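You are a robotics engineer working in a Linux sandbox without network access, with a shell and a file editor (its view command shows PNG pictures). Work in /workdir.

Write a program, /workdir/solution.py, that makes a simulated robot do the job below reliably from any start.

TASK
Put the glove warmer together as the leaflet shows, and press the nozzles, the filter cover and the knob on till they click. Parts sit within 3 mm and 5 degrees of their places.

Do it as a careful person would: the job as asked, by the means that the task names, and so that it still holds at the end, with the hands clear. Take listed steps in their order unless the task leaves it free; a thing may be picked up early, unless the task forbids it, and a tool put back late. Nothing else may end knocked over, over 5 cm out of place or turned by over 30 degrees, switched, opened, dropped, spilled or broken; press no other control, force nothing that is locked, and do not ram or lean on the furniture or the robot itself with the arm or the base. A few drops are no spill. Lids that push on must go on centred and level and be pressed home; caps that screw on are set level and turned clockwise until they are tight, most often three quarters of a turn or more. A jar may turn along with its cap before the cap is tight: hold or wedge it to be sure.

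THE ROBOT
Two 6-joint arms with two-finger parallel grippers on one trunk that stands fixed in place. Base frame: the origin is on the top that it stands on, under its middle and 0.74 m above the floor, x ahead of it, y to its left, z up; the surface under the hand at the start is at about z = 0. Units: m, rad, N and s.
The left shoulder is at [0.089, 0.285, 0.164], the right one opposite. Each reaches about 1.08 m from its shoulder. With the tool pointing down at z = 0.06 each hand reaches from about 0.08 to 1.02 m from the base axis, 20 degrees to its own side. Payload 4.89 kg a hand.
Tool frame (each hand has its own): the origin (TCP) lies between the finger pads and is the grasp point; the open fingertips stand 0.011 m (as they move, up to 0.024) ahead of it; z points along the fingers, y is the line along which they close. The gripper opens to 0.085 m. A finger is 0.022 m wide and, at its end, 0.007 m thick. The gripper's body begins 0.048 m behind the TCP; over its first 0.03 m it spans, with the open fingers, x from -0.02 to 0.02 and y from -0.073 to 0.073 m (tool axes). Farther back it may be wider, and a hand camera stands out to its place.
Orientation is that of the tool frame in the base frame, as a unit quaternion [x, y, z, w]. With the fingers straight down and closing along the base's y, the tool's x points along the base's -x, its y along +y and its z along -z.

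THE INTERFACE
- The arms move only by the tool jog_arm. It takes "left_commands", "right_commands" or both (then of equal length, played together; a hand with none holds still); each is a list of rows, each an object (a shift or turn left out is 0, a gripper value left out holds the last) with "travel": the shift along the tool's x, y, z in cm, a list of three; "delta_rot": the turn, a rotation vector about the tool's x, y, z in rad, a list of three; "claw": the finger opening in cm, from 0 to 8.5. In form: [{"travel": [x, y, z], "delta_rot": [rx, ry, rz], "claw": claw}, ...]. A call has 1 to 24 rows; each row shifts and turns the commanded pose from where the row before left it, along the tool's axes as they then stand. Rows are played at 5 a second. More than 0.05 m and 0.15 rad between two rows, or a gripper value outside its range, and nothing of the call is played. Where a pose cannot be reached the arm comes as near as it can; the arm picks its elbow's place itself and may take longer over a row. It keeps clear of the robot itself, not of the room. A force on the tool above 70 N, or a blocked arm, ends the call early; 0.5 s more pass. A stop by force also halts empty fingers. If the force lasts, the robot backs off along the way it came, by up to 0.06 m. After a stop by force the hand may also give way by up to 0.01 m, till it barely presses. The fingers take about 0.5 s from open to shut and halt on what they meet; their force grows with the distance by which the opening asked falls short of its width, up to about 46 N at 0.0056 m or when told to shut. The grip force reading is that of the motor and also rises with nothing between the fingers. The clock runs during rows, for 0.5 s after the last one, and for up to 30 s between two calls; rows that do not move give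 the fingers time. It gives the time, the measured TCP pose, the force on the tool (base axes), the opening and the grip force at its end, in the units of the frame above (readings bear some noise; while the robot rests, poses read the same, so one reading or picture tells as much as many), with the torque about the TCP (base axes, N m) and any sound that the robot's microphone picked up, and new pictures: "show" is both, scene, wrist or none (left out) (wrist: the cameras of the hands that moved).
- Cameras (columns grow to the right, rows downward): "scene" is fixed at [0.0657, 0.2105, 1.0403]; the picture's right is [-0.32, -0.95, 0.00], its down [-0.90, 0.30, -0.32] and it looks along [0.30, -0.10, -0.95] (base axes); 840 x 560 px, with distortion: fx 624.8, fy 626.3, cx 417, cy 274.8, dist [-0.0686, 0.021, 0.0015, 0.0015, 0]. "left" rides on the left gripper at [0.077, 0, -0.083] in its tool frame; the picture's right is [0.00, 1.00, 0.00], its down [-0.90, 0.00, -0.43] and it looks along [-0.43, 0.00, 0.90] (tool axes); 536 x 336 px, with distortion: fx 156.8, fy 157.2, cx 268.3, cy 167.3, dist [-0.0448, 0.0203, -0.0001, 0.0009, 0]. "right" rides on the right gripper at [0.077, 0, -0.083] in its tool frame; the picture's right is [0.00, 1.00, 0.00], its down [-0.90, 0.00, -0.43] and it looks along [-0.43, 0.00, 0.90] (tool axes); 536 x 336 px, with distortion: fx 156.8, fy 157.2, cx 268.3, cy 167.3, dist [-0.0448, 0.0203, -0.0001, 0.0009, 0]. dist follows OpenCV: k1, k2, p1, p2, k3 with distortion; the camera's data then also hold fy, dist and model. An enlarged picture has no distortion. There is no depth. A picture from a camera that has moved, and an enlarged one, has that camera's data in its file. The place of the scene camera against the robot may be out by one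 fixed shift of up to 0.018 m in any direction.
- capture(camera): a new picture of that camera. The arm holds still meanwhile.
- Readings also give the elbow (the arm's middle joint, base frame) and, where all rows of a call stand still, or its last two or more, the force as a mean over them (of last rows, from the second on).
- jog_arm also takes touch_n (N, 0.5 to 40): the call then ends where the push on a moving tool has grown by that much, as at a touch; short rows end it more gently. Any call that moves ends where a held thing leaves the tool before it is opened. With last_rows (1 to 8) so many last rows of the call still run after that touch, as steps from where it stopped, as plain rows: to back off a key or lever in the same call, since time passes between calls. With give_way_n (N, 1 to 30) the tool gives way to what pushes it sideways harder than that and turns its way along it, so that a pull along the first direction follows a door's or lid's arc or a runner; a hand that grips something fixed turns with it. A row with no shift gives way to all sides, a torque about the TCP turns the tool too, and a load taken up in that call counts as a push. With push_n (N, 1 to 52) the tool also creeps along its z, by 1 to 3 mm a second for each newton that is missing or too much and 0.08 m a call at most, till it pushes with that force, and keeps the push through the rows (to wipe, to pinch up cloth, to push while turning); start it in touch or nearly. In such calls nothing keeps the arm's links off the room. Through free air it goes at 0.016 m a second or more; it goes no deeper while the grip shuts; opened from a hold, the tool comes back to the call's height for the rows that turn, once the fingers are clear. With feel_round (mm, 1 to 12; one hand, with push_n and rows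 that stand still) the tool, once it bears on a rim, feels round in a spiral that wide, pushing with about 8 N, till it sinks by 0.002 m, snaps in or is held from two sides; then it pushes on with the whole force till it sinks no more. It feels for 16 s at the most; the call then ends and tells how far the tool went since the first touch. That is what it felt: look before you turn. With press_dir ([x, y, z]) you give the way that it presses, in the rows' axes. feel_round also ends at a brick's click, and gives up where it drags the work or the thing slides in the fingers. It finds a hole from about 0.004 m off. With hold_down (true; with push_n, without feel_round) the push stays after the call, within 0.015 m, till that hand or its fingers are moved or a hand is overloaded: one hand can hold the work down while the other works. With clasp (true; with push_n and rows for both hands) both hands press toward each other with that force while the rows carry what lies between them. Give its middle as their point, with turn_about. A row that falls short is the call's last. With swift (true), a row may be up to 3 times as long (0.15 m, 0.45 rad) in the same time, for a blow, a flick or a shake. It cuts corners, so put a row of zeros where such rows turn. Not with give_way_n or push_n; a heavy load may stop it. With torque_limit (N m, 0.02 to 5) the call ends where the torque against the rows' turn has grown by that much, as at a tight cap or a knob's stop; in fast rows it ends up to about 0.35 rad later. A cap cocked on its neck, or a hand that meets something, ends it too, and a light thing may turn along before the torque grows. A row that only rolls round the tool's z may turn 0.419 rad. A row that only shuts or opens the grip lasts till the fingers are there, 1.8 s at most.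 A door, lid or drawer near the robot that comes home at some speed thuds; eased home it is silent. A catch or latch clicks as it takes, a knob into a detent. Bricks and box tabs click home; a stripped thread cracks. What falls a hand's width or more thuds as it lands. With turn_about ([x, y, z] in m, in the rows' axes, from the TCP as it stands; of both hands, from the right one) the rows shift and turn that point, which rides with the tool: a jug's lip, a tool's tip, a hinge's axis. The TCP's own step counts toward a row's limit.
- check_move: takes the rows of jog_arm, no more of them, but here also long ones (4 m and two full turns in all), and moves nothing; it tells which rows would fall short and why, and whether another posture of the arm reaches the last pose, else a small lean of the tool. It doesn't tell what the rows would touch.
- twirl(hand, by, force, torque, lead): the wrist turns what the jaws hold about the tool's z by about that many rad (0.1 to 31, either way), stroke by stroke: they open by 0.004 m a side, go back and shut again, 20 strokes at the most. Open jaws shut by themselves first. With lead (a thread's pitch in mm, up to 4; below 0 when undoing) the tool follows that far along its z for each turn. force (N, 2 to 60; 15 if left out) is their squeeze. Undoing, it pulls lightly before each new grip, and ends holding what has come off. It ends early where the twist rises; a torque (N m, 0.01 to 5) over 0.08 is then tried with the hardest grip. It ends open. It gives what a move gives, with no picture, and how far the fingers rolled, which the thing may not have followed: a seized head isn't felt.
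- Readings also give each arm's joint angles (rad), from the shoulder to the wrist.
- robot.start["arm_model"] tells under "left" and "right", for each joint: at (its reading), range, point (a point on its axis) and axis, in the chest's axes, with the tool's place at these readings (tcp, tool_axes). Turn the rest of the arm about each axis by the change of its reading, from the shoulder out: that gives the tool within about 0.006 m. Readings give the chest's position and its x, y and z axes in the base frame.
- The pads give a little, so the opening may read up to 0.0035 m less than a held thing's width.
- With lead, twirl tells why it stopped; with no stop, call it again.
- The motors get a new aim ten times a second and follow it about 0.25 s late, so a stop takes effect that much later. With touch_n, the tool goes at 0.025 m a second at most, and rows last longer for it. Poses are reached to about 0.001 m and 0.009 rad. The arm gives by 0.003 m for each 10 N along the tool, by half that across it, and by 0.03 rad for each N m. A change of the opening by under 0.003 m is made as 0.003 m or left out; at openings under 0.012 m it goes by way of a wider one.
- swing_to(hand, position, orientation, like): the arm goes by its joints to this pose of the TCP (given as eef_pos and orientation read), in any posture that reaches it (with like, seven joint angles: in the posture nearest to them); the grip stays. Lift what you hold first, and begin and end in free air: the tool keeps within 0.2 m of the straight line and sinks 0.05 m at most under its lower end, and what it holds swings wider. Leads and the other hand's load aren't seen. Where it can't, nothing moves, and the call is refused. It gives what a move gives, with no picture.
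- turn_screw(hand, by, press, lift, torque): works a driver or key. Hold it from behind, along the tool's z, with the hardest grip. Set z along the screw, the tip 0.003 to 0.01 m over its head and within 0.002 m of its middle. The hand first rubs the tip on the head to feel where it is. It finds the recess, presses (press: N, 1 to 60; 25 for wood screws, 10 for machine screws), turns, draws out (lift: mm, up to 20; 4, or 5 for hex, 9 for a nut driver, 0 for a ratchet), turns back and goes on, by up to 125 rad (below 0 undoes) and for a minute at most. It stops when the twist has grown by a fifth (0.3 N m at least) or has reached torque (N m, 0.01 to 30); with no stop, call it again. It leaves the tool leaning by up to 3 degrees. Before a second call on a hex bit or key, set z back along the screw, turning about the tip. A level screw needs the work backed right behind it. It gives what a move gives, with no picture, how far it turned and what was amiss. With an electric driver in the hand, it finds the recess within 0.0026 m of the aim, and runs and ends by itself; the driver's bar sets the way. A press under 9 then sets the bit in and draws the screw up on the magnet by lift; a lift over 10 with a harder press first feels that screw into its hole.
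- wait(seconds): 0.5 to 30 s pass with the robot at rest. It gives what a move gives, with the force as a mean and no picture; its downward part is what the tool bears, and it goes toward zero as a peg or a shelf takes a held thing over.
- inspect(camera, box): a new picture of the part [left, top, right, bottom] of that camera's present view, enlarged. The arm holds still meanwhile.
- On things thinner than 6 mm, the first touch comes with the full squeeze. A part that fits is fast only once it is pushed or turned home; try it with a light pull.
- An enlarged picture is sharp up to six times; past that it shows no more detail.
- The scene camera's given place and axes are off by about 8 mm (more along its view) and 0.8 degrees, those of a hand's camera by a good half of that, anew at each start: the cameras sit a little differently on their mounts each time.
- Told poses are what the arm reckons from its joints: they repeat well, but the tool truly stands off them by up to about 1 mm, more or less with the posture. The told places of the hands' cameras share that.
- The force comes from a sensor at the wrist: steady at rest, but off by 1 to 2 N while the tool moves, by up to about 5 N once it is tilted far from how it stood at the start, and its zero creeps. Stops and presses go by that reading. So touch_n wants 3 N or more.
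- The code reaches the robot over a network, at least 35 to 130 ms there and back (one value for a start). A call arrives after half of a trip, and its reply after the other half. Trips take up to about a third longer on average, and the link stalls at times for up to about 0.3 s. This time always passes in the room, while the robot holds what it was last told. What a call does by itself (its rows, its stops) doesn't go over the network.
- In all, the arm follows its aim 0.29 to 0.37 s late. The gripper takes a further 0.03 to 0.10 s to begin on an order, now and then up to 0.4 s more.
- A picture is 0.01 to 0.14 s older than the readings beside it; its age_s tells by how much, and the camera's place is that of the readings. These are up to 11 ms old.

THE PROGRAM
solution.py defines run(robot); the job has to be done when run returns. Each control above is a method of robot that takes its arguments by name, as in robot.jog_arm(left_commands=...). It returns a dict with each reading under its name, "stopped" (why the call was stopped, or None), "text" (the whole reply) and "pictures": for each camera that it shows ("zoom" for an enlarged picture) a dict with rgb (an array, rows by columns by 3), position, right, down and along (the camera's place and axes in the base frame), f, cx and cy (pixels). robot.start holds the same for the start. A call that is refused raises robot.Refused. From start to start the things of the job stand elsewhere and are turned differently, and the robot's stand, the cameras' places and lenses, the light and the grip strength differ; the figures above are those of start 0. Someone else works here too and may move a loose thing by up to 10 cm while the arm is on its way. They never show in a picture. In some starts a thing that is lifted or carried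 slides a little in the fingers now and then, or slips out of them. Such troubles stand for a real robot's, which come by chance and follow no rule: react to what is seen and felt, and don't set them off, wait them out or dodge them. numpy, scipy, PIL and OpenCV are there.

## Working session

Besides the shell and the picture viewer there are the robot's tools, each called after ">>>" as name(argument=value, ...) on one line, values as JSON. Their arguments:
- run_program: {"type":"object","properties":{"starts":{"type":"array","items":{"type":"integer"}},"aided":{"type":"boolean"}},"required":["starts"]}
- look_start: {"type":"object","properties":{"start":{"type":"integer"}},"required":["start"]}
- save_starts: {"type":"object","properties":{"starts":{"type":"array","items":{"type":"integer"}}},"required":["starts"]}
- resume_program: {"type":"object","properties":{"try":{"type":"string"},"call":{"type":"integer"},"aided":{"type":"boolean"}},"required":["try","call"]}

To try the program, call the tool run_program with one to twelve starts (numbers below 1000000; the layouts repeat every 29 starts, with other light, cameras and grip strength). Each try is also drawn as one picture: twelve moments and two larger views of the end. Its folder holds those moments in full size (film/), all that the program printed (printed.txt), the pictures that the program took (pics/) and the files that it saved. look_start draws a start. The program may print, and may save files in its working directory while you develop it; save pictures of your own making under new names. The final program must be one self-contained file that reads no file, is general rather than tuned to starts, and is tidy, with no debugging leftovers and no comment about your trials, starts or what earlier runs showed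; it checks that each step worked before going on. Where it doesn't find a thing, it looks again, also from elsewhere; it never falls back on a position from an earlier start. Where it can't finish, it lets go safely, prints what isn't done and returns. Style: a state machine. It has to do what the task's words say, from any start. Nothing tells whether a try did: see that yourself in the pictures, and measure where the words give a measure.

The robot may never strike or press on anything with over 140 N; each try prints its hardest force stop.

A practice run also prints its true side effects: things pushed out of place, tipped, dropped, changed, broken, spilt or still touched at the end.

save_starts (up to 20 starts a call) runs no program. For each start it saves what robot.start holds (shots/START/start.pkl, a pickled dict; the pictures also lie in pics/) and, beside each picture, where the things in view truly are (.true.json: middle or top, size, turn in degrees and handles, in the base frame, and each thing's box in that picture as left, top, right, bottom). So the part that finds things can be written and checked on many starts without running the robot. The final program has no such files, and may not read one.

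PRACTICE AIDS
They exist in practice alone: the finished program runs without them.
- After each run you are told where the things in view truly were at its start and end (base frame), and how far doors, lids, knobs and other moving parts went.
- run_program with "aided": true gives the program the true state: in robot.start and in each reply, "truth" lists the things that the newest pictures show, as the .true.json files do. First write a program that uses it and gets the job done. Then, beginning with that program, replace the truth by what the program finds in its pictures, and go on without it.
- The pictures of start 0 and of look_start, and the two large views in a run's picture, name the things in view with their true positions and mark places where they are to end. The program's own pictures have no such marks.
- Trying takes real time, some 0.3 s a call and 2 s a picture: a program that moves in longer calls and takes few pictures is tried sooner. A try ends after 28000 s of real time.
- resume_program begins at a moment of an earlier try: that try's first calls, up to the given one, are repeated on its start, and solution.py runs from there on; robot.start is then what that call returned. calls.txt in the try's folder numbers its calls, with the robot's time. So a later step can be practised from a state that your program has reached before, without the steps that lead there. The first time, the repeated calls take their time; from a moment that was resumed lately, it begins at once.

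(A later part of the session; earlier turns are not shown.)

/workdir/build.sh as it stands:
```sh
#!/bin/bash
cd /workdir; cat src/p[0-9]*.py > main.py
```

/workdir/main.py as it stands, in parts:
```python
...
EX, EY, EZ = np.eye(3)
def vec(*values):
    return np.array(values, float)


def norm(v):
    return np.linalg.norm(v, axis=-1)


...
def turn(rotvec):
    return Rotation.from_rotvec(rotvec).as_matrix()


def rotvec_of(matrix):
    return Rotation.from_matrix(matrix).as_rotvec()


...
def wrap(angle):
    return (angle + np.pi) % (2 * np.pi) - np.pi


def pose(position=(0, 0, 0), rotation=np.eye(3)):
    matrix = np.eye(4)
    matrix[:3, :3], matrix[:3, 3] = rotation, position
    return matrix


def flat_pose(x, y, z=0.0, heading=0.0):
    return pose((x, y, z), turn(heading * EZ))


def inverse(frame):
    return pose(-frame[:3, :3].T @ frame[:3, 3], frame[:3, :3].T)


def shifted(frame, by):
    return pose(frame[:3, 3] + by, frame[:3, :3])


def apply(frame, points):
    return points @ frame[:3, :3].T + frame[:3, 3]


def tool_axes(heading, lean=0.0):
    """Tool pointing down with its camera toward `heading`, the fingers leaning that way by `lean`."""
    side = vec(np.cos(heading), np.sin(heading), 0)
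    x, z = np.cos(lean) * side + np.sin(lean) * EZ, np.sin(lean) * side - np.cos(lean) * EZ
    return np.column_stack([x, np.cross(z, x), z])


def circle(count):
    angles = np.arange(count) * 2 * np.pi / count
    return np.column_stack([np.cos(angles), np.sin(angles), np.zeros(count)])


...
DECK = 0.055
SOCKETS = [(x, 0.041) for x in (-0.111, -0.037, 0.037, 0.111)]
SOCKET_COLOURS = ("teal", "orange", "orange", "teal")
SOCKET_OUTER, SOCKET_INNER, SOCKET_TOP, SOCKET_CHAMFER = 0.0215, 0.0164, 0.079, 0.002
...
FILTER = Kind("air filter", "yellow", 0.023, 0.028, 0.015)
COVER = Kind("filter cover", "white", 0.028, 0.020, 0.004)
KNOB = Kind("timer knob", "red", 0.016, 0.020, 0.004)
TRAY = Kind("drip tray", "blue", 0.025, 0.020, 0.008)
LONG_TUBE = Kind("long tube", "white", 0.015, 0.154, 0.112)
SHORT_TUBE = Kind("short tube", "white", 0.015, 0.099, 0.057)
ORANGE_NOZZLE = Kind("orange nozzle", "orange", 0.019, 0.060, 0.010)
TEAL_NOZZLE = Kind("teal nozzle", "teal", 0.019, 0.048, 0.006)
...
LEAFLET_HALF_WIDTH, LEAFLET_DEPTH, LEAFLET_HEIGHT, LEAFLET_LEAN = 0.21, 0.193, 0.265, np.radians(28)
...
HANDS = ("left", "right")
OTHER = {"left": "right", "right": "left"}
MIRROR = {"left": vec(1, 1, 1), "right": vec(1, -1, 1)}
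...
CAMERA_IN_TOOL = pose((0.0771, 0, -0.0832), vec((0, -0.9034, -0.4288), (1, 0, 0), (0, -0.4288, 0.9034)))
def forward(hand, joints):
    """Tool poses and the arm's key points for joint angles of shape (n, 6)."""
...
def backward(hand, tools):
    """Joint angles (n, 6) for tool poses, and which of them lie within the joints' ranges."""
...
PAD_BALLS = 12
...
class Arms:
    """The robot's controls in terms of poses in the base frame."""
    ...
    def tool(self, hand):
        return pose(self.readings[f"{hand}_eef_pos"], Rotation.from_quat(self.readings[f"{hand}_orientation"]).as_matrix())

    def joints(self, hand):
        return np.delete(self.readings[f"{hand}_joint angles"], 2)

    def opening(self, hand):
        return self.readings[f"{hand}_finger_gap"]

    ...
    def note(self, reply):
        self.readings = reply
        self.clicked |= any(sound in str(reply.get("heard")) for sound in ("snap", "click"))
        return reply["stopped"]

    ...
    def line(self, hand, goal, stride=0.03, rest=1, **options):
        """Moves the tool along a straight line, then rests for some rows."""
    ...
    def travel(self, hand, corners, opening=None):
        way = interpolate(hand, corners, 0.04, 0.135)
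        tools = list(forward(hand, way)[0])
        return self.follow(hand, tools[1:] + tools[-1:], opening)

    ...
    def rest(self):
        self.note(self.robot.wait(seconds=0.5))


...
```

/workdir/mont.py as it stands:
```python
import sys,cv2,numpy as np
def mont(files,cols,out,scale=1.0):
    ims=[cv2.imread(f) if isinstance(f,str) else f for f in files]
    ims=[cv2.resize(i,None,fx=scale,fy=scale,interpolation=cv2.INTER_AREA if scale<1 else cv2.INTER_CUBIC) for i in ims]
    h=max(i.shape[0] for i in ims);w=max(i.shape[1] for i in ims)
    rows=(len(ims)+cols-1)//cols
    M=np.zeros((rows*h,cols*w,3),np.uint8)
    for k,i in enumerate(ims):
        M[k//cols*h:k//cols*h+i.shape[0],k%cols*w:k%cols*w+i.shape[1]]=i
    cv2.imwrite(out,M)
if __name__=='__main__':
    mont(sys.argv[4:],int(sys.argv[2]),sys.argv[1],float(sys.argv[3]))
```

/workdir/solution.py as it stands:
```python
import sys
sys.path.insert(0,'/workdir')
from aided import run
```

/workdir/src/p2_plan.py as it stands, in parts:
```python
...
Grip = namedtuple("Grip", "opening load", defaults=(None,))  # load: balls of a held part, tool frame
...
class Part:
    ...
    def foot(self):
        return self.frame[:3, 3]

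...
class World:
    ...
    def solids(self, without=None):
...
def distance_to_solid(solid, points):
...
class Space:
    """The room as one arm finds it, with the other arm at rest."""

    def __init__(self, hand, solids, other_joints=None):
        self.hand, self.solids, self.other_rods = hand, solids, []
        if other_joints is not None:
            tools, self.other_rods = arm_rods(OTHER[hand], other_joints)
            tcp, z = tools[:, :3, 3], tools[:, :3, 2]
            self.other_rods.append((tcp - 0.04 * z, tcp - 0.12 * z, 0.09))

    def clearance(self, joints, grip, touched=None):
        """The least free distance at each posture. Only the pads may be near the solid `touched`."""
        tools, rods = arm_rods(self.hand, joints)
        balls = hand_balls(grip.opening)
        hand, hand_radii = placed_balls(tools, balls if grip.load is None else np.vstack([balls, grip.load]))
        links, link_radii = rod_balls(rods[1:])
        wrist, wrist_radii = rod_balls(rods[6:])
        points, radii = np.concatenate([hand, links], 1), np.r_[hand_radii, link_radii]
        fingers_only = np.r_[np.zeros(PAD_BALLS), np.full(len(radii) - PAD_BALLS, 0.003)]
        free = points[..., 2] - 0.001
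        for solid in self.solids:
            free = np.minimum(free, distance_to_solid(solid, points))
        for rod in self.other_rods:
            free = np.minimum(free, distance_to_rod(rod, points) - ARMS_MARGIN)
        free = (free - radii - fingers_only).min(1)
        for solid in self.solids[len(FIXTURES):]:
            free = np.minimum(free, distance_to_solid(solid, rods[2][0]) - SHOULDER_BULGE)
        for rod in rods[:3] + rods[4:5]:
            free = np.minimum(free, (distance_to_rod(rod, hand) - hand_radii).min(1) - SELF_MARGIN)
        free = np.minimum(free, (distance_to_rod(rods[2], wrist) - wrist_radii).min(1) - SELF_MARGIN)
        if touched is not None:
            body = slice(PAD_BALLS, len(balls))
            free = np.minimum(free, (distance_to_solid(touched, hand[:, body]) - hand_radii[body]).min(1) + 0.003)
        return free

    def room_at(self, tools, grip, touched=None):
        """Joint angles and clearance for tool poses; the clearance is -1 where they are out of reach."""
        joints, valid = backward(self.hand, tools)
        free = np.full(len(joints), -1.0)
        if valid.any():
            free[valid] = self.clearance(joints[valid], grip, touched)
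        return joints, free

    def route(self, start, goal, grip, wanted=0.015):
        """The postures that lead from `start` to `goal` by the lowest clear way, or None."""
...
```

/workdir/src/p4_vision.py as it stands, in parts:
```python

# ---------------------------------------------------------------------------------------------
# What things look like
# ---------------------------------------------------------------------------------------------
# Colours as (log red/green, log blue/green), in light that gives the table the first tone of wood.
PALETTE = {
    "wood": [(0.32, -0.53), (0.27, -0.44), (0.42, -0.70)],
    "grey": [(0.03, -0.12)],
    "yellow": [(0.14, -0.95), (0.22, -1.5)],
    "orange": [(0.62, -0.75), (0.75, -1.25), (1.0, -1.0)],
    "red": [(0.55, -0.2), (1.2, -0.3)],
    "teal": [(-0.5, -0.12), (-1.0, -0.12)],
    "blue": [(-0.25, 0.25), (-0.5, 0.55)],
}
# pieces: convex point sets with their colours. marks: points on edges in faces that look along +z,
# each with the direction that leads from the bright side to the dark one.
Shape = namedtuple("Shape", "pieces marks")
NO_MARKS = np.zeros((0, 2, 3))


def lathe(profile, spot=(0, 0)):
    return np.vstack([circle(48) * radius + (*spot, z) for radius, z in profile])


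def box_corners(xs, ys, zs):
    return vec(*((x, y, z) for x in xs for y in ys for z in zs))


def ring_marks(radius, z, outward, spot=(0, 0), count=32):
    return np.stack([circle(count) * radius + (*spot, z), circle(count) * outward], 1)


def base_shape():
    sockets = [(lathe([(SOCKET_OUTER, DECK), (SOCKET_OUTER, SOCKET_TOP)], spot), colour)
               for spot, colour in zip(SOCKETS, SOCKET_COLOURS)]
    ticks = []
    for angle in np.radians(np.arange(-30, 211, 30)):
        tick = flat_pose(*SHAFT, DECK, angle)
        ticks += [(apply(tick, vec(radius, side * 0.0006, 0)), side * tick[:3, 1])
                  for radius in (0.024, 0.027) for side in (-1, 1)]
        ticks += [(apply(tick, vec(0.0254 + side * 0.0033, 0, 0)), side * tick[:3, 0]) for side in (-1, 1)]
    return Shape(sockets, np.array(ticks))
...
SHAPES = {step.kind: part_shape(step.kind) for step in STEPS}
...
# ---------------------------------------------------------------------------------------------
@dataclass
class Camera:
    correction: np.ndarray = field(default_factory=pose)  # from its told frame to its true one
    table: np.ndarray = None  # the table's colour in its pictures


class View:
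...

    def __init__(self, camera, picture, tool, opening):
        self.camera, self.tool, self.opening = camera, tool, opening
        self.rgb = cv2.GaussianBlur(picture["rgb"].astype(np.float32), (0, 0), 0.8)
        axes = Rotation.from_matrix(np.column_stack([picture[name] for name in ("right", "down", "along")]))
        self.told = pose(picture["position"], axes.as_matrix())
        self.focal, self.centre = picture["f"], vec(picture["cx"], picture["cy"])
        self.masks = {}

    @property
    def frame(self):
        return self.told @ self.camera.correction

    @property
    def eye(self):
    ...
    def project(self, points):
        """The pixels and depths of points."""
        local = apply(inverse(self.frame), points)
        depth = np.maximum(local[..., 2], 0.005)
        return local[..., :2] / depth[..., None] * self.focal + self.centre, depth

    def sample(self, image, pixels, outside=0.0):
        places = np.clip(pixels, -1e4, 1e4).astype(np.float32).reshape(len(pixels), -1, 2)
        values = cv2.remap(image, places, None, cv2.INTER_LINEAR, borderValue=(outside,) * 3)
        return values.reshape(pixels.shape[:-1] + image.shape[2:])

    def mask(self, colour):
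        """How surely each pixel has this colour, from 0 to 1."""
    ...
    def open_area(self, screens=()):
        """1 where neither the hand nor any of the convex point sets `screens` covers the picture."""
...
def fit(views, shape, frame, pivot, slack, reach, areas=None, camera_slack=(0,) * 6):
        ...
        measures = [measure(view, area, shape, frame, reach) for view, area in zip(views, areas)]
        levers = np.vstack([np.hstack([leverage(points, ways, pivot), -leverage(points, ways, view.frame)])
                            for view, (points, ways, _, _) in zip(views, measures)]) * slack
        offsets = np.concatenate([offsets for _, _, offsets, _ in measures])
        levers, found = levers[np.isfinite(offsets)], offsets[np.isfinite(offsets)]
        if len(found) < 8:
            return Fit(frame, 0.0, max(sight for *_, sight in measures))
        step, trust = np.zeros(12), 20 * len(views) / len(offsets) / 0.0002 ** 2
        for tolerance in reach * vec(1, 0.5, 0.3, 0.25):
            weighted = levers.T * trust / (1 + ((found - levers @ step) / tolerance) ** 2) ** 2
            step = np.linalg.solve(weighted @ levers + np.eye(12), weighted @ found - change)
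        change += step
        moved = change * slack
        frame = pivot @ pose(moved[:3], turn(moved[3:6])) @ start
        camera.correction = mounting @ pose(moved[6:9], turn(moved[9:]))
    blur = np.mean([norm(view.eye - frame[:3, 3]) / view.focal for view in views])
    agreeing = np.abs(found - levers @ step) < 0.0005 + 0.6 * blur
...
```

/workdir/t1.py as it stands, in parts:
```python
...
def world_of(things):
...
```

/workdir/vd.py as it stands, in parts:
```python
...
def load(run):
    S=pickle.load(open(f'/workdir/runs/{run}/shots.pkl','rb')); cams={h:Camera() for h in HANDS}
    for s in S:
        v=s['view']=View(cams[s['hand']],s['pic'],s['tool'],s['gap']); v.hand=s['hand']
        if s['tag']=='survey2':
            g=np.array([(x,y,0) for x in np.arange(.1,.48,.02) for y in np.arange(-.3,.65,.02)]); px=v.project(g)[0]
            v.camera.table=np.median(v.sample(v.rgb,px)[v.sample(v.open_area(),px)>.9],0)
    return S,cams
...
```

View /workdir/w/a.png

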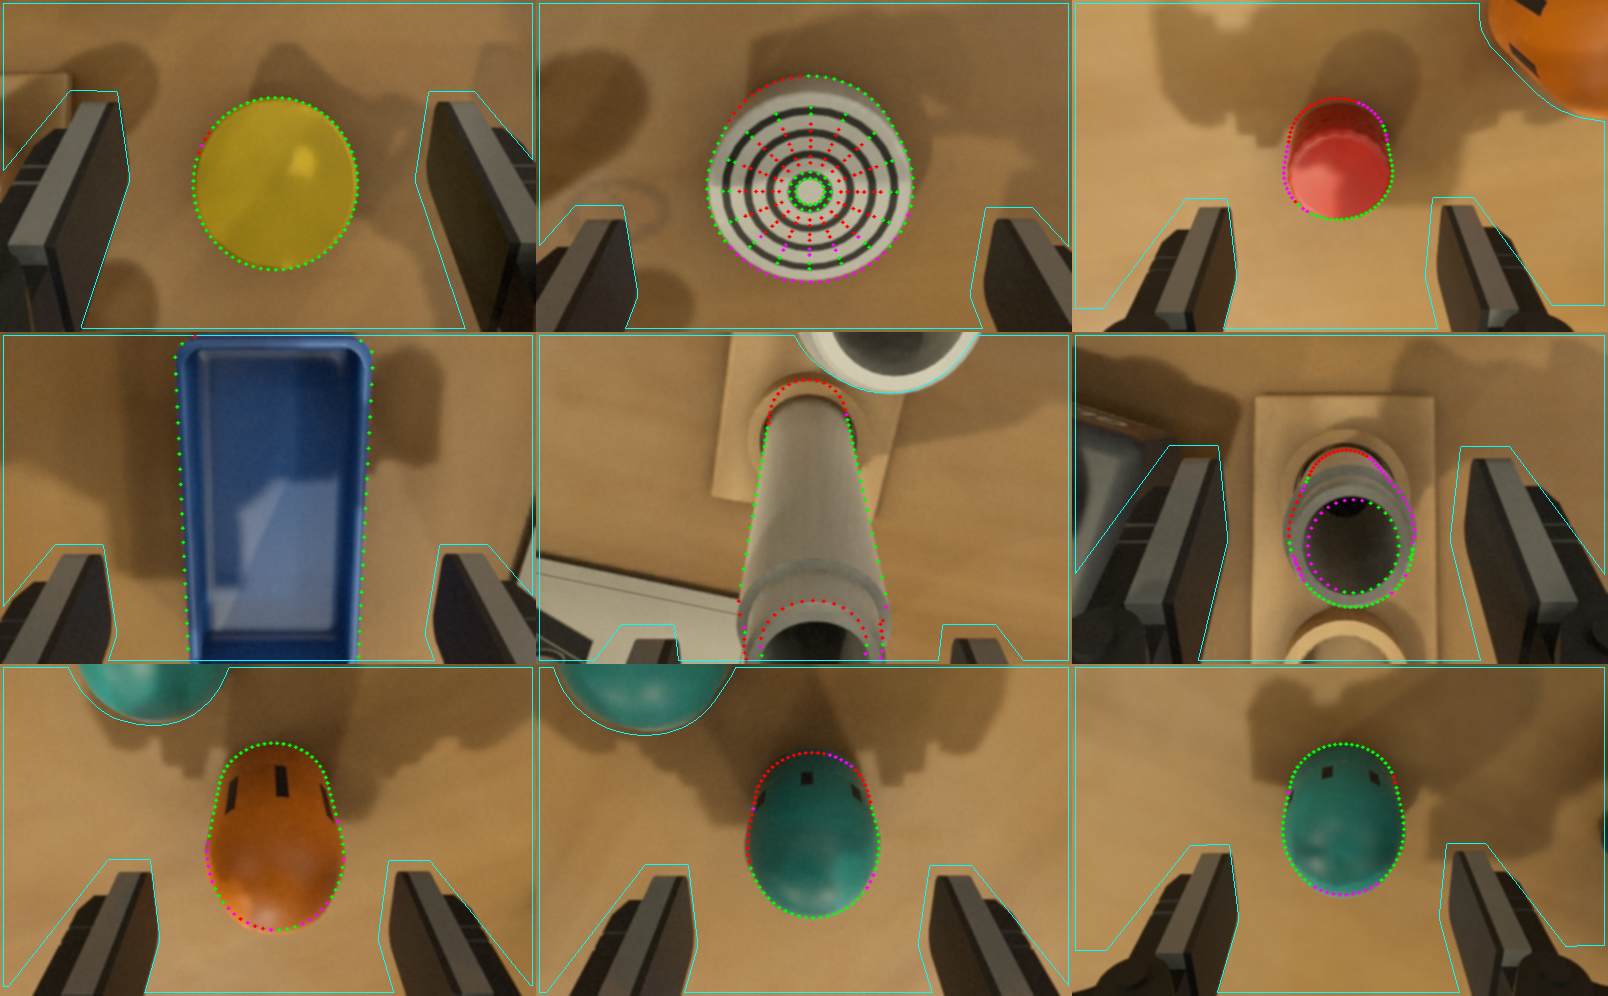

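```bash
cd /workdir; cat > an8.py <<'E'
from vd import *
S,c=load('013_start2')
for i in (1,5,12,25,27,47):
    s=S[i]; d=inverse(s['tool']@CAMERA_IN_TOOL)@s['view'].told; print((d[:3,3]*1000).round(2),np.degrees(rotvec_of(d[:3,:3])).round(2),{k:v for k,v in s['pic'].items() if k in('f','cx','cy','age_s','fy')})
Z=[]
for s in range(29):
    st=pickle.load(open(f'shots/{s}/start.pkl','rb'))
    Z.append([*st['left_eef_pos'],*st['right_eef_pos'],st['left_joint angles'][0],st['left_joint angles'][5],st['right_joint angles'][0],st['right_joint angles'][5]])
print(np.percentile(Z,[0,10,50,90,100],axis=0).round(2))
print([ (j['range']) for j in st['arm_model']['left']['joints']] if isinstance(st['arm_model']['left'],dict) and 'joints' in st['arm_model']['left'] else st['arm_model']['left'])
E
python3 an8.py; cat w/../runs/013_start2/calls.txt | wc -l
```

```text
[ 0.58  0.35 -0.03] [-0.02 -0.03  0.01] {'f': 317.7, 'cx': 252.6, 'cy': 199.7, 'age_s': 0.02}
[ 0.66  0.52 -0.12] [-0.06 -0.01  0.  ] {'f': 513.9, 'cx': 271.2, 'cy': -25.4, 'age_s': 0.039}
[0.81 0.12 0.12] [-0.05 -0.01 -0.02] {'f': 350.8, 'cx': 270.5, 'cy': 80.4, 'age_s': 0.025}
[0.69 0.76 0.31] [-0.   -0.01 -0.06] {'f': 661.9, 'cx': 276.1, 'cy': 201.3, 'age_s': 0.052}
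[ 0.69  0.08 -0.14] [-0.1  -0.07 -0.08] {'f': 475.1, 'cx': 270.8, 'cy': 142.0, 'age_s': 0.041}
[0.92 0.25 0.26] [-0.06 -0.01  0.06] {'f': 314.3, 'cx': 270.4, 'cy': 72.2, 'age_s': 0.02}
[[ 0.46  0.23  0.26  0.46 -0.28  0.26 -0.94 -1.57  0.01  1.57]
 [ 0.48  0.28  0.27  0.51 -0.2   0.27 -0.3   1.57  0.16  1.57]
 [ 0.59  0.35  0.31  0.54 -0.14  0.32 -0.12  1.57  0.27  1.57]
 [ 0.64  0.45  0.36  0.61 -0.1   0.35  0.01  1.57  0.37  1.57]
 [ 0.68  0.77  0.37  0.65 -0.04  0.37  0.11  1.57  0.5   1.57]]
{'at': [-0.1213, -0.12828, 0.0, 1.82335, 1.69454, 1.57097, -0.122], 'range': [[-2.96706, 2.96706], [-1.65806, 1.95477], [0.0, 0.0], [0.03491, 2.86234], [-1.15192, 4.76475], [-2.96706, 2.96706], [-3.05433, 3.05433]], 'point': [[0.06, 0.42, 0.0], [0.0767, 0.283, 0.0], [0.0767, 0.283, 0.0], [0.0069, 0.4065, 0.4215], [0.393, 0.4536, 0.3729], [0.4084, 0.3275, 0.3729], [0.5076, 0.3396, 0.2729]], 'axis': [[0.0, 0.0, -1.0], [-0.121, 0.9926, 0.0], [0.0, 0.0, 0.0], [-0.121, 0.9926, 0.0], [0.121, -0.9926, 0.0], [0.9926, 0.121, -0.0005], [0.0006, -0.0001, 1.0]], 'slides': [False, False, False, False, False, False, False], 'tcp': [0.5075, 0.3396, 0.1308], 'tool_axes': [[-1.0, 0.0007, 0.0006], [0.0007, 1.0, 0.0001], [-0.0006, 0.0001, -1.0]]}
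242
```

```bash
cd /workdir; python3 - <<'E'
p='/workdir/src/p4_vision.py'; s=open(p).read()
s=s.replace('''@dataclass
class Camera:
    correction: np.ndarray = field(default_factory=pose)  # from its told frame to its true one
    table: np.ndarray = None  # the table's colour in its pictures
''','''def told_frame(picture):
    axes = np.column_stack([picture[name] for name in ("right", "down", "along")])
    return pose(picture["position"], Rotation.from_matrix(axes).as_matrix())


@dataclass
class Camera:
    mount: np.ndarray  # its told frame in the tool frame
    lens: dict  # the data of its plain pictures
    correction: np.ndarray = field(default_factory=pose)  # its true frame in the told one
    calibrated: bool = False
    table: np.ndarray = None  # the table's colour in its pictures

    def box_around(self, tool, points):
        """The part of the plain picture to enlarge so as to see those of the points that are in it."""
        size = vec(*self.lens["rgb"].shape[1::-1])
        local = apply(inverse(tool @ self.mount @ self.correction), points)
        flat = local[:, :2] / np.maximum(local[:, 2:], 0.005)
        radial = np.minimum((flat ** 2).sum(1, keepdims=True), 3)
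        flat *= np.polyval([*self.lens["dist"][1::-1], 1], radial)
        pixels = np.clip(flat * self.lens["f"] + (self.lens["cx"], self.lens["cy"]), 0, size)
        half = size / 2 * np.clip(((np.ptp(pixels, axis=0) + 12) / size).max(), 1 / 6, 1)
        middle = np.clip((pixels.min(0) + pixels.max(0)) / 2, half, size - half)
        return np.r_[middle - half, middle + half].round().astype(int).tolist()
''')
s=s.replace('''    def __init__(self, camera, picture, tool, opening):
        self.camera, self.tool, self.opening = camera, tool, opening
''','''    def __init__(self, camera, picture, opening):
        self.camera, self.told, self.opening = camera, told_frame(picture), opening
        self.tool = self.told @ inverse(camera.mount)
''')
s=s.replace('''        axes = Rotation.from_matrix(np.column_stack([picture[name] for name in ("right", "down", "along")]))
        self.told = pose(picture["position"], axes.as_matrix())
''','')
s=s.replace('''        self.masks = {}

''','''        self.masks = {}
        if camera.table is None:
            tone = np.log(self.rgb + 8)
            wooden = norm(tone[..., ::2] - tone[..., 1:2] - PALETTE["wood"][0]) < 0.22
            camera.table = np.median(self.rgb[wooden & (self.open_area() > 0)], 0)

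''')
s=s.replace("for tolerance in reach * vec(1, 0.5, 0.3, 0.25):","for tolerance in np.maximum(reach * vec(1, 0.6, 0.4, 0.3), 0.0007):")
s+='''

# ---------------------------------------------------------------------------------------------
# Searching the table
# ---------------------------------------------------------------------------------------------
CELL = 0.004
TABLE_GRID = np.stack(np.meshgrid(np.arange(-0.1, 0.76, CELL), np.arange(-0.66, 0.8, CELL), [0.0], indexing="ij"), -1)[:, :, 0]
# A cue: points of a thing, all at one height, where a colour counts for it, or against it if weight < 0.
Cue = namedtuple("Cue", "colour weight points")


class TableMap:
    """The colours that a set of views shows in level planes over the table."""

    def __init__(self, views, areas):
        self.views, self.areas, self.planes = views, areas, {}

    def plane(self, colour, z):
        key = colour, round(z, 3)
        if key not in self.planes:
            total, count = 0, 0
            for view, area in zip(self.views, self.areas):
                pixels = view.project(TABLE_GRID + z * EZ)[0]
                seen = view.sample(area, pixels)
                total, count = total + seen * view.sample(view.mask(colour), pixels), count + seen
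            self.planes[key] = total / np.maximum(count, 1)
        return self.planes[key]

    def search(self, cues, headings, count, apart, least):
        """The level poses at which the cues match best, with their scores."""
        scores = []
        for heading in headings:
            score = 0
            for cue in cues:
                cells = np.round(cue.points @ turn(heading * EZ).T / CELL).astype(int)[:, :2]
                middle = np.abs(cells).max(0)
                kernel = np.zeros(2 * middle + 1, np.float32)
                np.add.at(kernel, tuple((cells + middle).T), cue.weight / len(cells))
                score = score + cv2.filter2D(self.plane(cue.colour, cue.points[0, 2]), -1, kernel,
                                             borderType=cv2.BORDER_CONSTANT)
            scores.append(score)
        best, chosen, found = np.max(scores, 0), np.argmax(scores, 0), []
        while len(found) < count and best.max() > least:
            cell = np.unravel_index(best.argmax(), best.shape)
            found.append((flat_pose(*TABLE_GRID[cell], headings[chosen[cell]]), best[cell]))
            best[norm(TABLE_GRID - TABLE_GRID[cell]) < apart] = 0
        return found


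def row_of(xs, y, z):
    return box_corners(xs, (y,), (z,))


def base_cues():
    along = np.linspace(-0.14, 0.14, 15)
    rims = [Cue(colour, 0.25, circle(16) * (SOCKET_OUTER - 0.0025) + (*spot, SOCKET_TOP))
            for spot, colour in zip(SOCKETS, SOCKET_COLOURS)]
    return rims + [Cue("grey", 0.4, row_of(along, -0.04, DECK)), Cue("grey", -0.2, row_of(along, 0.11, DECK))]


def leaflet_cues():
    along, slope = np.linspace(-1, 1, 21) * (LEAFLET_HALF_WIDTH - 0.006), np.tan(LEAFLET_LEAN)
    beside = (-LEAFLET_HALF_WIDTH - 0.012, LEAFLET_HALF_WIDTH + 0.012)
    return [Cue("grey", 0.4, row_of(along, 0.008 * slope, 0.008)), Cue("grey", -0.4, row_of(along, -0.008, 0)),
            Cue("white", 0.3, row_of(along, 0.12 * slope, 0.12)), Cue("white", 0.3, row_of(along, 0.24 * slope, 0.24)),
            Cue("grey", -0.1, row_of(beside, 0.008 * slope, 0.008))]
'''
open(p,'w').write(s)
p='/workdir/src/p2_plan.py'; s=open(p).read()
s=s.replace('''    def __init__(self, hand, solids, other_joints=None):
        self.hand, self.solids, self.other_rods = hand, solids, []''','''    def __init__(self, hand, solids, other_joints=None, floor=0.0):
        """Things that aren't among the solids may reach up to `floor`."""
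        self.hand, self.solids, self.floor, self.other_rods = hand, solids, floor, []''')
s=s.replace('''    def clearance(self, joints, grip, touched=None):
        """The least free distance at each posture. Only the pads may be near the solid `touched`."""''','''    def clearance(self, joints, grip):
        """The least free distance at each posture."""''')
s=s.replace('''        if touched is not None:
            body = slice(PAD_BALLS, len(balls))
            free = np.minimum(free, (distance_to_solid(touched, hand[:, body]) - hand_radii[body]).min(1) + 0.003)
        return free''','''        return np.minimum(free, (hand[..., 2] - hand_radii).min(1) - self.floor)''')
s=s.replace("def room_at(self, tools, grip, touched=None)","def room_at(self, tools, grip)").replace("self.clearance(joints[valid], grip, touched)","self.clearance(joints[valid], grip)")
open(p,'w').write(s)
E
./build.sh
cat > col1.py <<'E'
import pickle,traceback
from t1 import *
PARK={h:backward(h,pose(vec(.7,.42,.42)*MIRROR[h],tool_axes(np.pi)))[0][0] for h in HANDS}
PARK['right']=backward('right',pose(vec(.45,-.5,.35),tool_axes(np.pi)))[0][0]
def run(robot):
    a=Arms(robot); w=world_of(robot.start['truth']); shots=[]
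    cams={h:Camera(inverse(a.tool(h))@told_frame(robot.start['pictures'][h]),robot.start['pictures'][h]) for h in HANDS}
    def space(h,floor=0): return Space(h,w.solids(),a.joints(OTHER[h]),floor)
    def goto(h,q,floor=0):
        r=space(h,floor).route(a.joints(h),q,Grip(.085)); st=a.travel(h,r); a.rest()
    def snap(h,pts,tag):
        box=[0,0,536,336] if pts is None else cams[h].box_around(a.tool(h),pts)
        r=robot.inspect(camera=h,box=box); shots.append(dict(tag=tag,hand=h,tool=a.tool(h),pic=r['pictures']['zoom'],truth=r['truth'],gap=a.opening(h))); return r['truth']
    def vantage(h,target,dist,heading,lean,floor=0):
        C=[(hd,ln) for hd in np.radians(np.arange(0,360,10)) for ln in np.radians(np.arange(-20,81,10))]
        T=[]
        for hd,ln in C:
            R=tool_axes(hd,ln); T.append(pose(target-dist*R[:,2]-R@CAMERA_IN_TOOL[:3,3],R))
        q,f=space(h,floor).room_at(T,Grip(.085)); C=np.array(C)
        cost=abs(wrap(C[:,0]-np.radians(heading)))*.5+abs(C[:,1]-np.radians(lean))+100*(f<.015)
        i=cost.argmin(); print(h,target.round(2),np.degrees(C[i]).round(),round(f[i],3))
        if f[i]<.01: return False
        goto(h,q[i],floor); return True
    try:
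        for h in HANDS: a.line(h,shifted(a.aim[h],(.42-a.aim[h][2,3])*EZ))
        if a.joints('left')[4]<0:
            T=forward('left',PARK['left'])[0][0]
            a.note(robot.swing_to(hand='left',position=T[:3,3].tolist(),orientation=Rotation.from_matrix(T[:3,:3]).as_quat().tolist(),like=np.insert(PARK['left'],2,0).tolist())); a.aim['left']=a.tool('left')
        goto('left',PARK['left']); th={}
        for y,hd,ln in ((-.22,230,0),(-.07,260,0),(.08,270,0),(.23,270,-10),(.36,270,-20),(.48,270,-20)):
            t=vec(.3,y,0); vantage('right',t,.42,hd,ln,.28)
            for x in snap('right',box_corners((.08,.52),(y-.16,y+.16),(0,)),'over')+(snap('right',None,'wide') if abs(y-.15)<.1 else []): th[(x['name'],tuple(x['centre']))]=x
        w2=world_of(list(th.values())); w.parts,w.holder,w.leaflet,w.base=w2.parts,w2.holder,w2.leaflet,w2.base
        bp=apply(w.base,box_corners((-.14,.14),(-.065,.065),(DECK,SOCKET_TOP)))
        for h,hs in (('right',(20,290,200,110)),('left',(290,200,110,20))):
            goto(OTHER[h],PARK[OTHER[h]])
            for hd,d in zip(hs,(.24,.17,.24,.17)):
                if vantage(h,w.base[:3,3]+DECK*EZ,d,hd,10): snap(h,bp,'base')
            for k in ((KNOB,TRAY,ORANGE_NOZZLE,TEAL_NOZZLE) if h=='right' else (FILTER,COVER,LONG_TUBE,SHORT_TUBE)) if robot.start['left_eef_pos'][0]>0 else ():
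                p=max([p for p in w.parts if p.kind is k],key=lambda p:p.foot[0]*(k is SHORT_TUBE)-p.foot[1]*(h=='right'))
                for hd,ln,d in (((150,65,.16),(270,10,.16)) if h=='right' else ((270,65,.18),(200,10,.17))):
                    if vantage(h,p.middle,d+(k is LONG_TUBE)*.04,hd,ln): snap(h,apply(p.frame,np.vstack([x for x,_ in SHAPES[k].pieces])),k.name)
    except Exception: print(traceback.format_exc()[-800:])
    pickle.dump(dict(shots=shots,cams=cams),open('shots.pkl','wb')); print(' '*1500+'.')
E
printf "import sys\nsys.path.insert(0,'/workdir')\nfrom col1 import run\n" > solution.py
```

```text
(no output)
```

>>> run_program(starts=[8,27], aided=true)

```text
start 8: the program ran to its end; ended at 142 s after 79 calls; force stops 0; side effects: none; picture: runs/014_start8/film.png
truly, at the start (base frame, m): warmer base middle [0.245, 0.153, 0.04], turned -79.0 degrees; short tube middle [0.239, 0.374, 0.056], turned -85.0 degrees; long tube middle [0.437, 0.391, 0.083], turned -85.0 degrees; long tube middle [0.371, 0.386, 0.083], turned -85.0 degrees; short tube middle [0.305, 0.38, 0.056], turned -85.0 degrees; air filter middle [0.27, 0.52, 0.014], turned -61.0 degrees; drip tray middle [0.43, -0.075, 0.01], turned -88.0 degrees; nozzle middle [0.146, -0.169, 0.024], turned -97.0 degrees; nozzle middle [0.157, -0.055, 0.03], turned -61.0 degrees; nozzle middle [0.322, -0.162, 0.03], turned -114.0 degrees; nozzle middle [0.306, -0.089, 0.024], turned -55.0 degrees; filter cover middle [0.426, 0.496, 0.01], turned -77.0 degrees; timer knob middle [0.53, -0.15, 0.01], turned -100.0 degrees; leaflet middle [0.613, 0.122, 0.133], turned -93.0 degrees; leaflet middle [0.851, 0.15, 0.133], turned 90.0 degrees; tube holder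 middle [0.338, 0.383, 0.011], turned -85.0 degrees
truly, at the end (base frame, m): warmer base middle [0.245, 0.153, 0.04], turned -79.0 degrees; short tube middle [0.239, 0.374, 0.056], turned -85.0 degrees; long tube middle [0.437, 0.391, 0.083], turned -85.0 degrees; long tube middle [0.371, 0.386, 0.083], turned -85.0 degrees; short tube middle [0.305, 0.38, 0.056], turned -85.0 degrees; air filter middle [0.27, 0.52, 0.014], turned -61.0 degrees; drip tray middle [0.43, -0.075, 0.01], turned -88.0 degrees; nozzle middle [0.146, -0.169, 0.024], turned -97.0 degrees; nozzle middle [0.157, -0.055, 0.03], turned -61.0 degrees; nozzle middle [0.322, -0.162, 0.03], turned -114.0 degrees; nozzle middle [0.306, -0.089, 0.024], turned -55.0 degrees; filter cover middle [0.426, 0.496, 0.01], turned -77.0 degrees; timer knob middle [0.53, -0.15, 0.01], turned -100.0 degrees; tube holder middle [0.338, 0.383, 0.011], turned -85.0 degrees; leaflet middle [0.613, 0.122, 0.133], turned -93.0 degrees
eft [0.24 0.15 0.06] [290.   0.] 0.061
left [0.24 0.15 0.06] [200.  10.] 0.041
left [0.24 0.15 0.06] [110.  10.] 0.059
left [0.24 0.15 0.06] [20. 10.] 0.057
left [0.27 0.52 0.01] [310.  40.] 0.022
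ost recent call last):
  File "/workdir/col1.py", line 42, in run
    if vantage(h,p.middle,d+(k is LONG_TUBE)*.04,hd,ln): snap(h,apply(p.frame,np.vstack([x for x,_ in SHAPES[k].pieces])),k.name)
       ~~~~~~~^^^^^^^^^^^^^^^^^^^^^^^^^^^^^^^^^^^^^^^^^
  File "/workdir/col1.py", line 23, in vantage
    goto(h,q[i],floor); return True
    ~~~~^^^^^^^^^^^^^^
  File "/workdir/col1.py", line 10, in goto
    r=space(h,floor).route(a.joints(h),q,Grip(.085)); st=a.travel(h,r); a.rest()
                                                         ~~~~~~~~^^^^^
  File "/workdir/main.py", line 489, in travel
    way = interpolate(hand, corners, 0.04, 0.135)
  File "/workdir/main.py", line 417, in interpolate
    way = [corners[:1]]
           ~~~~~~~^^^^
TypeError: 'NoneType' object is not subscriptable

                                                                                                                                                                                                                                                                                                                                                                                                                                                                                                                                                                                                                                                                                                                                                                                                                                                                                                                                                                                                                                                                                                                                                                                                                                                                                                                                                                                                                                                                                                                                                            .

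start 27: the program ran to its end; ended at 124 s after 76 calls; force stops 0; side effects: none; picture: runs/014_start27/film.png
truly, at the start (base frame, m): warmer base middle [0.271, 0.144, 0.04], turned -92.0 degrees; short tube middle [0.169, 0.356, 0.056], turned -79.0 degrees; long tube middle [0.363, 0.395, 0.083], turned -79.0 degrees; long tube middle [0.298, 0.382, 0.083], turned -79.0 degrees; short tube middle [0.233, 0.369, 0.056], turned -79.0 degrees; air filter middle [0.186, 0.482, 0.014], turned -74.0 degrees; drip tray middle [0.407, -0.049, 0.01], turned -78.0 degrees; nozzle middle [0.237, -0.071, 0.03], turned -51.0 degrees; nozzle middle [0.329, -0.151, 0.03], turned -77.0 degrees; nozzle middle [0.402, 0.045, 0.024], turned -101.0 degrees; filter cover middle [0.38, 0.494, 0.01], turned -104.0 degrees; timer knob middle [0.447, -0.198, 0.01], turned -113.0 degrees; leaflet middle [0.602, 0.03, 0.133], turned -96.0 degrees
truly, at the end (base frame, m): warmer base middle [0.271, 0.144, 0.04], turned -92.0 degrees; short tube middle [0.169, 0.356, 0.056], turned -79.0 degrees; long tube middle [0.363, 0.395, 0.083], turned -79.0 degrees; long tube middle [0.298, 0.382, 0.083], turned -79.0 degrees; short tube middle [0.233, 0.369, 0.056], turned -79.0 degrees; air filter middle [0.186, 0.482, 0.014], turned -74.0 degrees; drip tray middle [0.407, -0.049, 0.01], turned -78.0 degrees; nozzle middle [0.133, -0.035, 0.024], turned -69.0 degrees; nozzle middle [0.237, -0.071, 0.03], turned -51.0 degrees; nozzle middle [0.329, -0.151, 0.03], turned -77.0 degrees; nozzle middle [0.402, 0.045, 0.024], turned -101.0 degrees; filter cover middle [0.38, 0.494, 0.01], turned -104.0 degrees; timer knob middle [0.447, -0.198, 0.01], turned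 -113.0 degrees; tube holder middle [0.266, 0.375, 0.011], turned -79.0 degrees; leaflet middle [0.602, 0.03, 0.133], turned -96.0 degrees
eft [0.27 0.14 0.06] [280.  10.] 0.044
left [0.27 0.14 0.06] [200.  10.] 0.041
left [0.27 0.14 0.06] [110.  10.] 0.059
left [0.27 0.14 0.06] [20. 10.] 0.057
left [0.19 0.48 0.01] [290.  40.] 0.022
ost recent call last):
  File "/workdir/col1.py", line 42, in run
    if vantage(h,p.middle,d+(k is LONG_TUBE)*.04,hd,ln): snap(h,apply(p.frame,np.vstack([x for x,_ in SHAPES[k].pieces])),k.name)
       ~~~~~~~^^^^^^^^^^^^^^^^^^^^^^^^^^^^^^^^^^^^^^^^^
  File "/workdir/col1.py", line 23, in vantage
    goto(h,q[i],floor); return True
    ~~~~^^^^^^^^^^^^^^
  File "/workdir/col1.py", line 10, in goto
    r=space(h,floor).route(a.joints(h),q,Grip(.085)); st=a.travel(h,r); a.rest()
                                                         ~~~~~~~~^^^^^
  File "/workdir/main.py", line 489, in travel
    way = interpolate(hand, corners, 0.04, 0.135)
  File "/workdir/main.py", line 417, in interpolate
    way = [corners[:1]]
           ~~~~~~~^^^^
TypeError: 'NoneType' object is not subscriptable

                                                                                                                                                                                                                                                                                                                                                                                                                                                                                                                                                                                                                                                                                                                                                                                                                                                                                                                                                                                                                                                                                                                                                                                                                                                                                                               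                                                                                                                                                                                                                                             .
```

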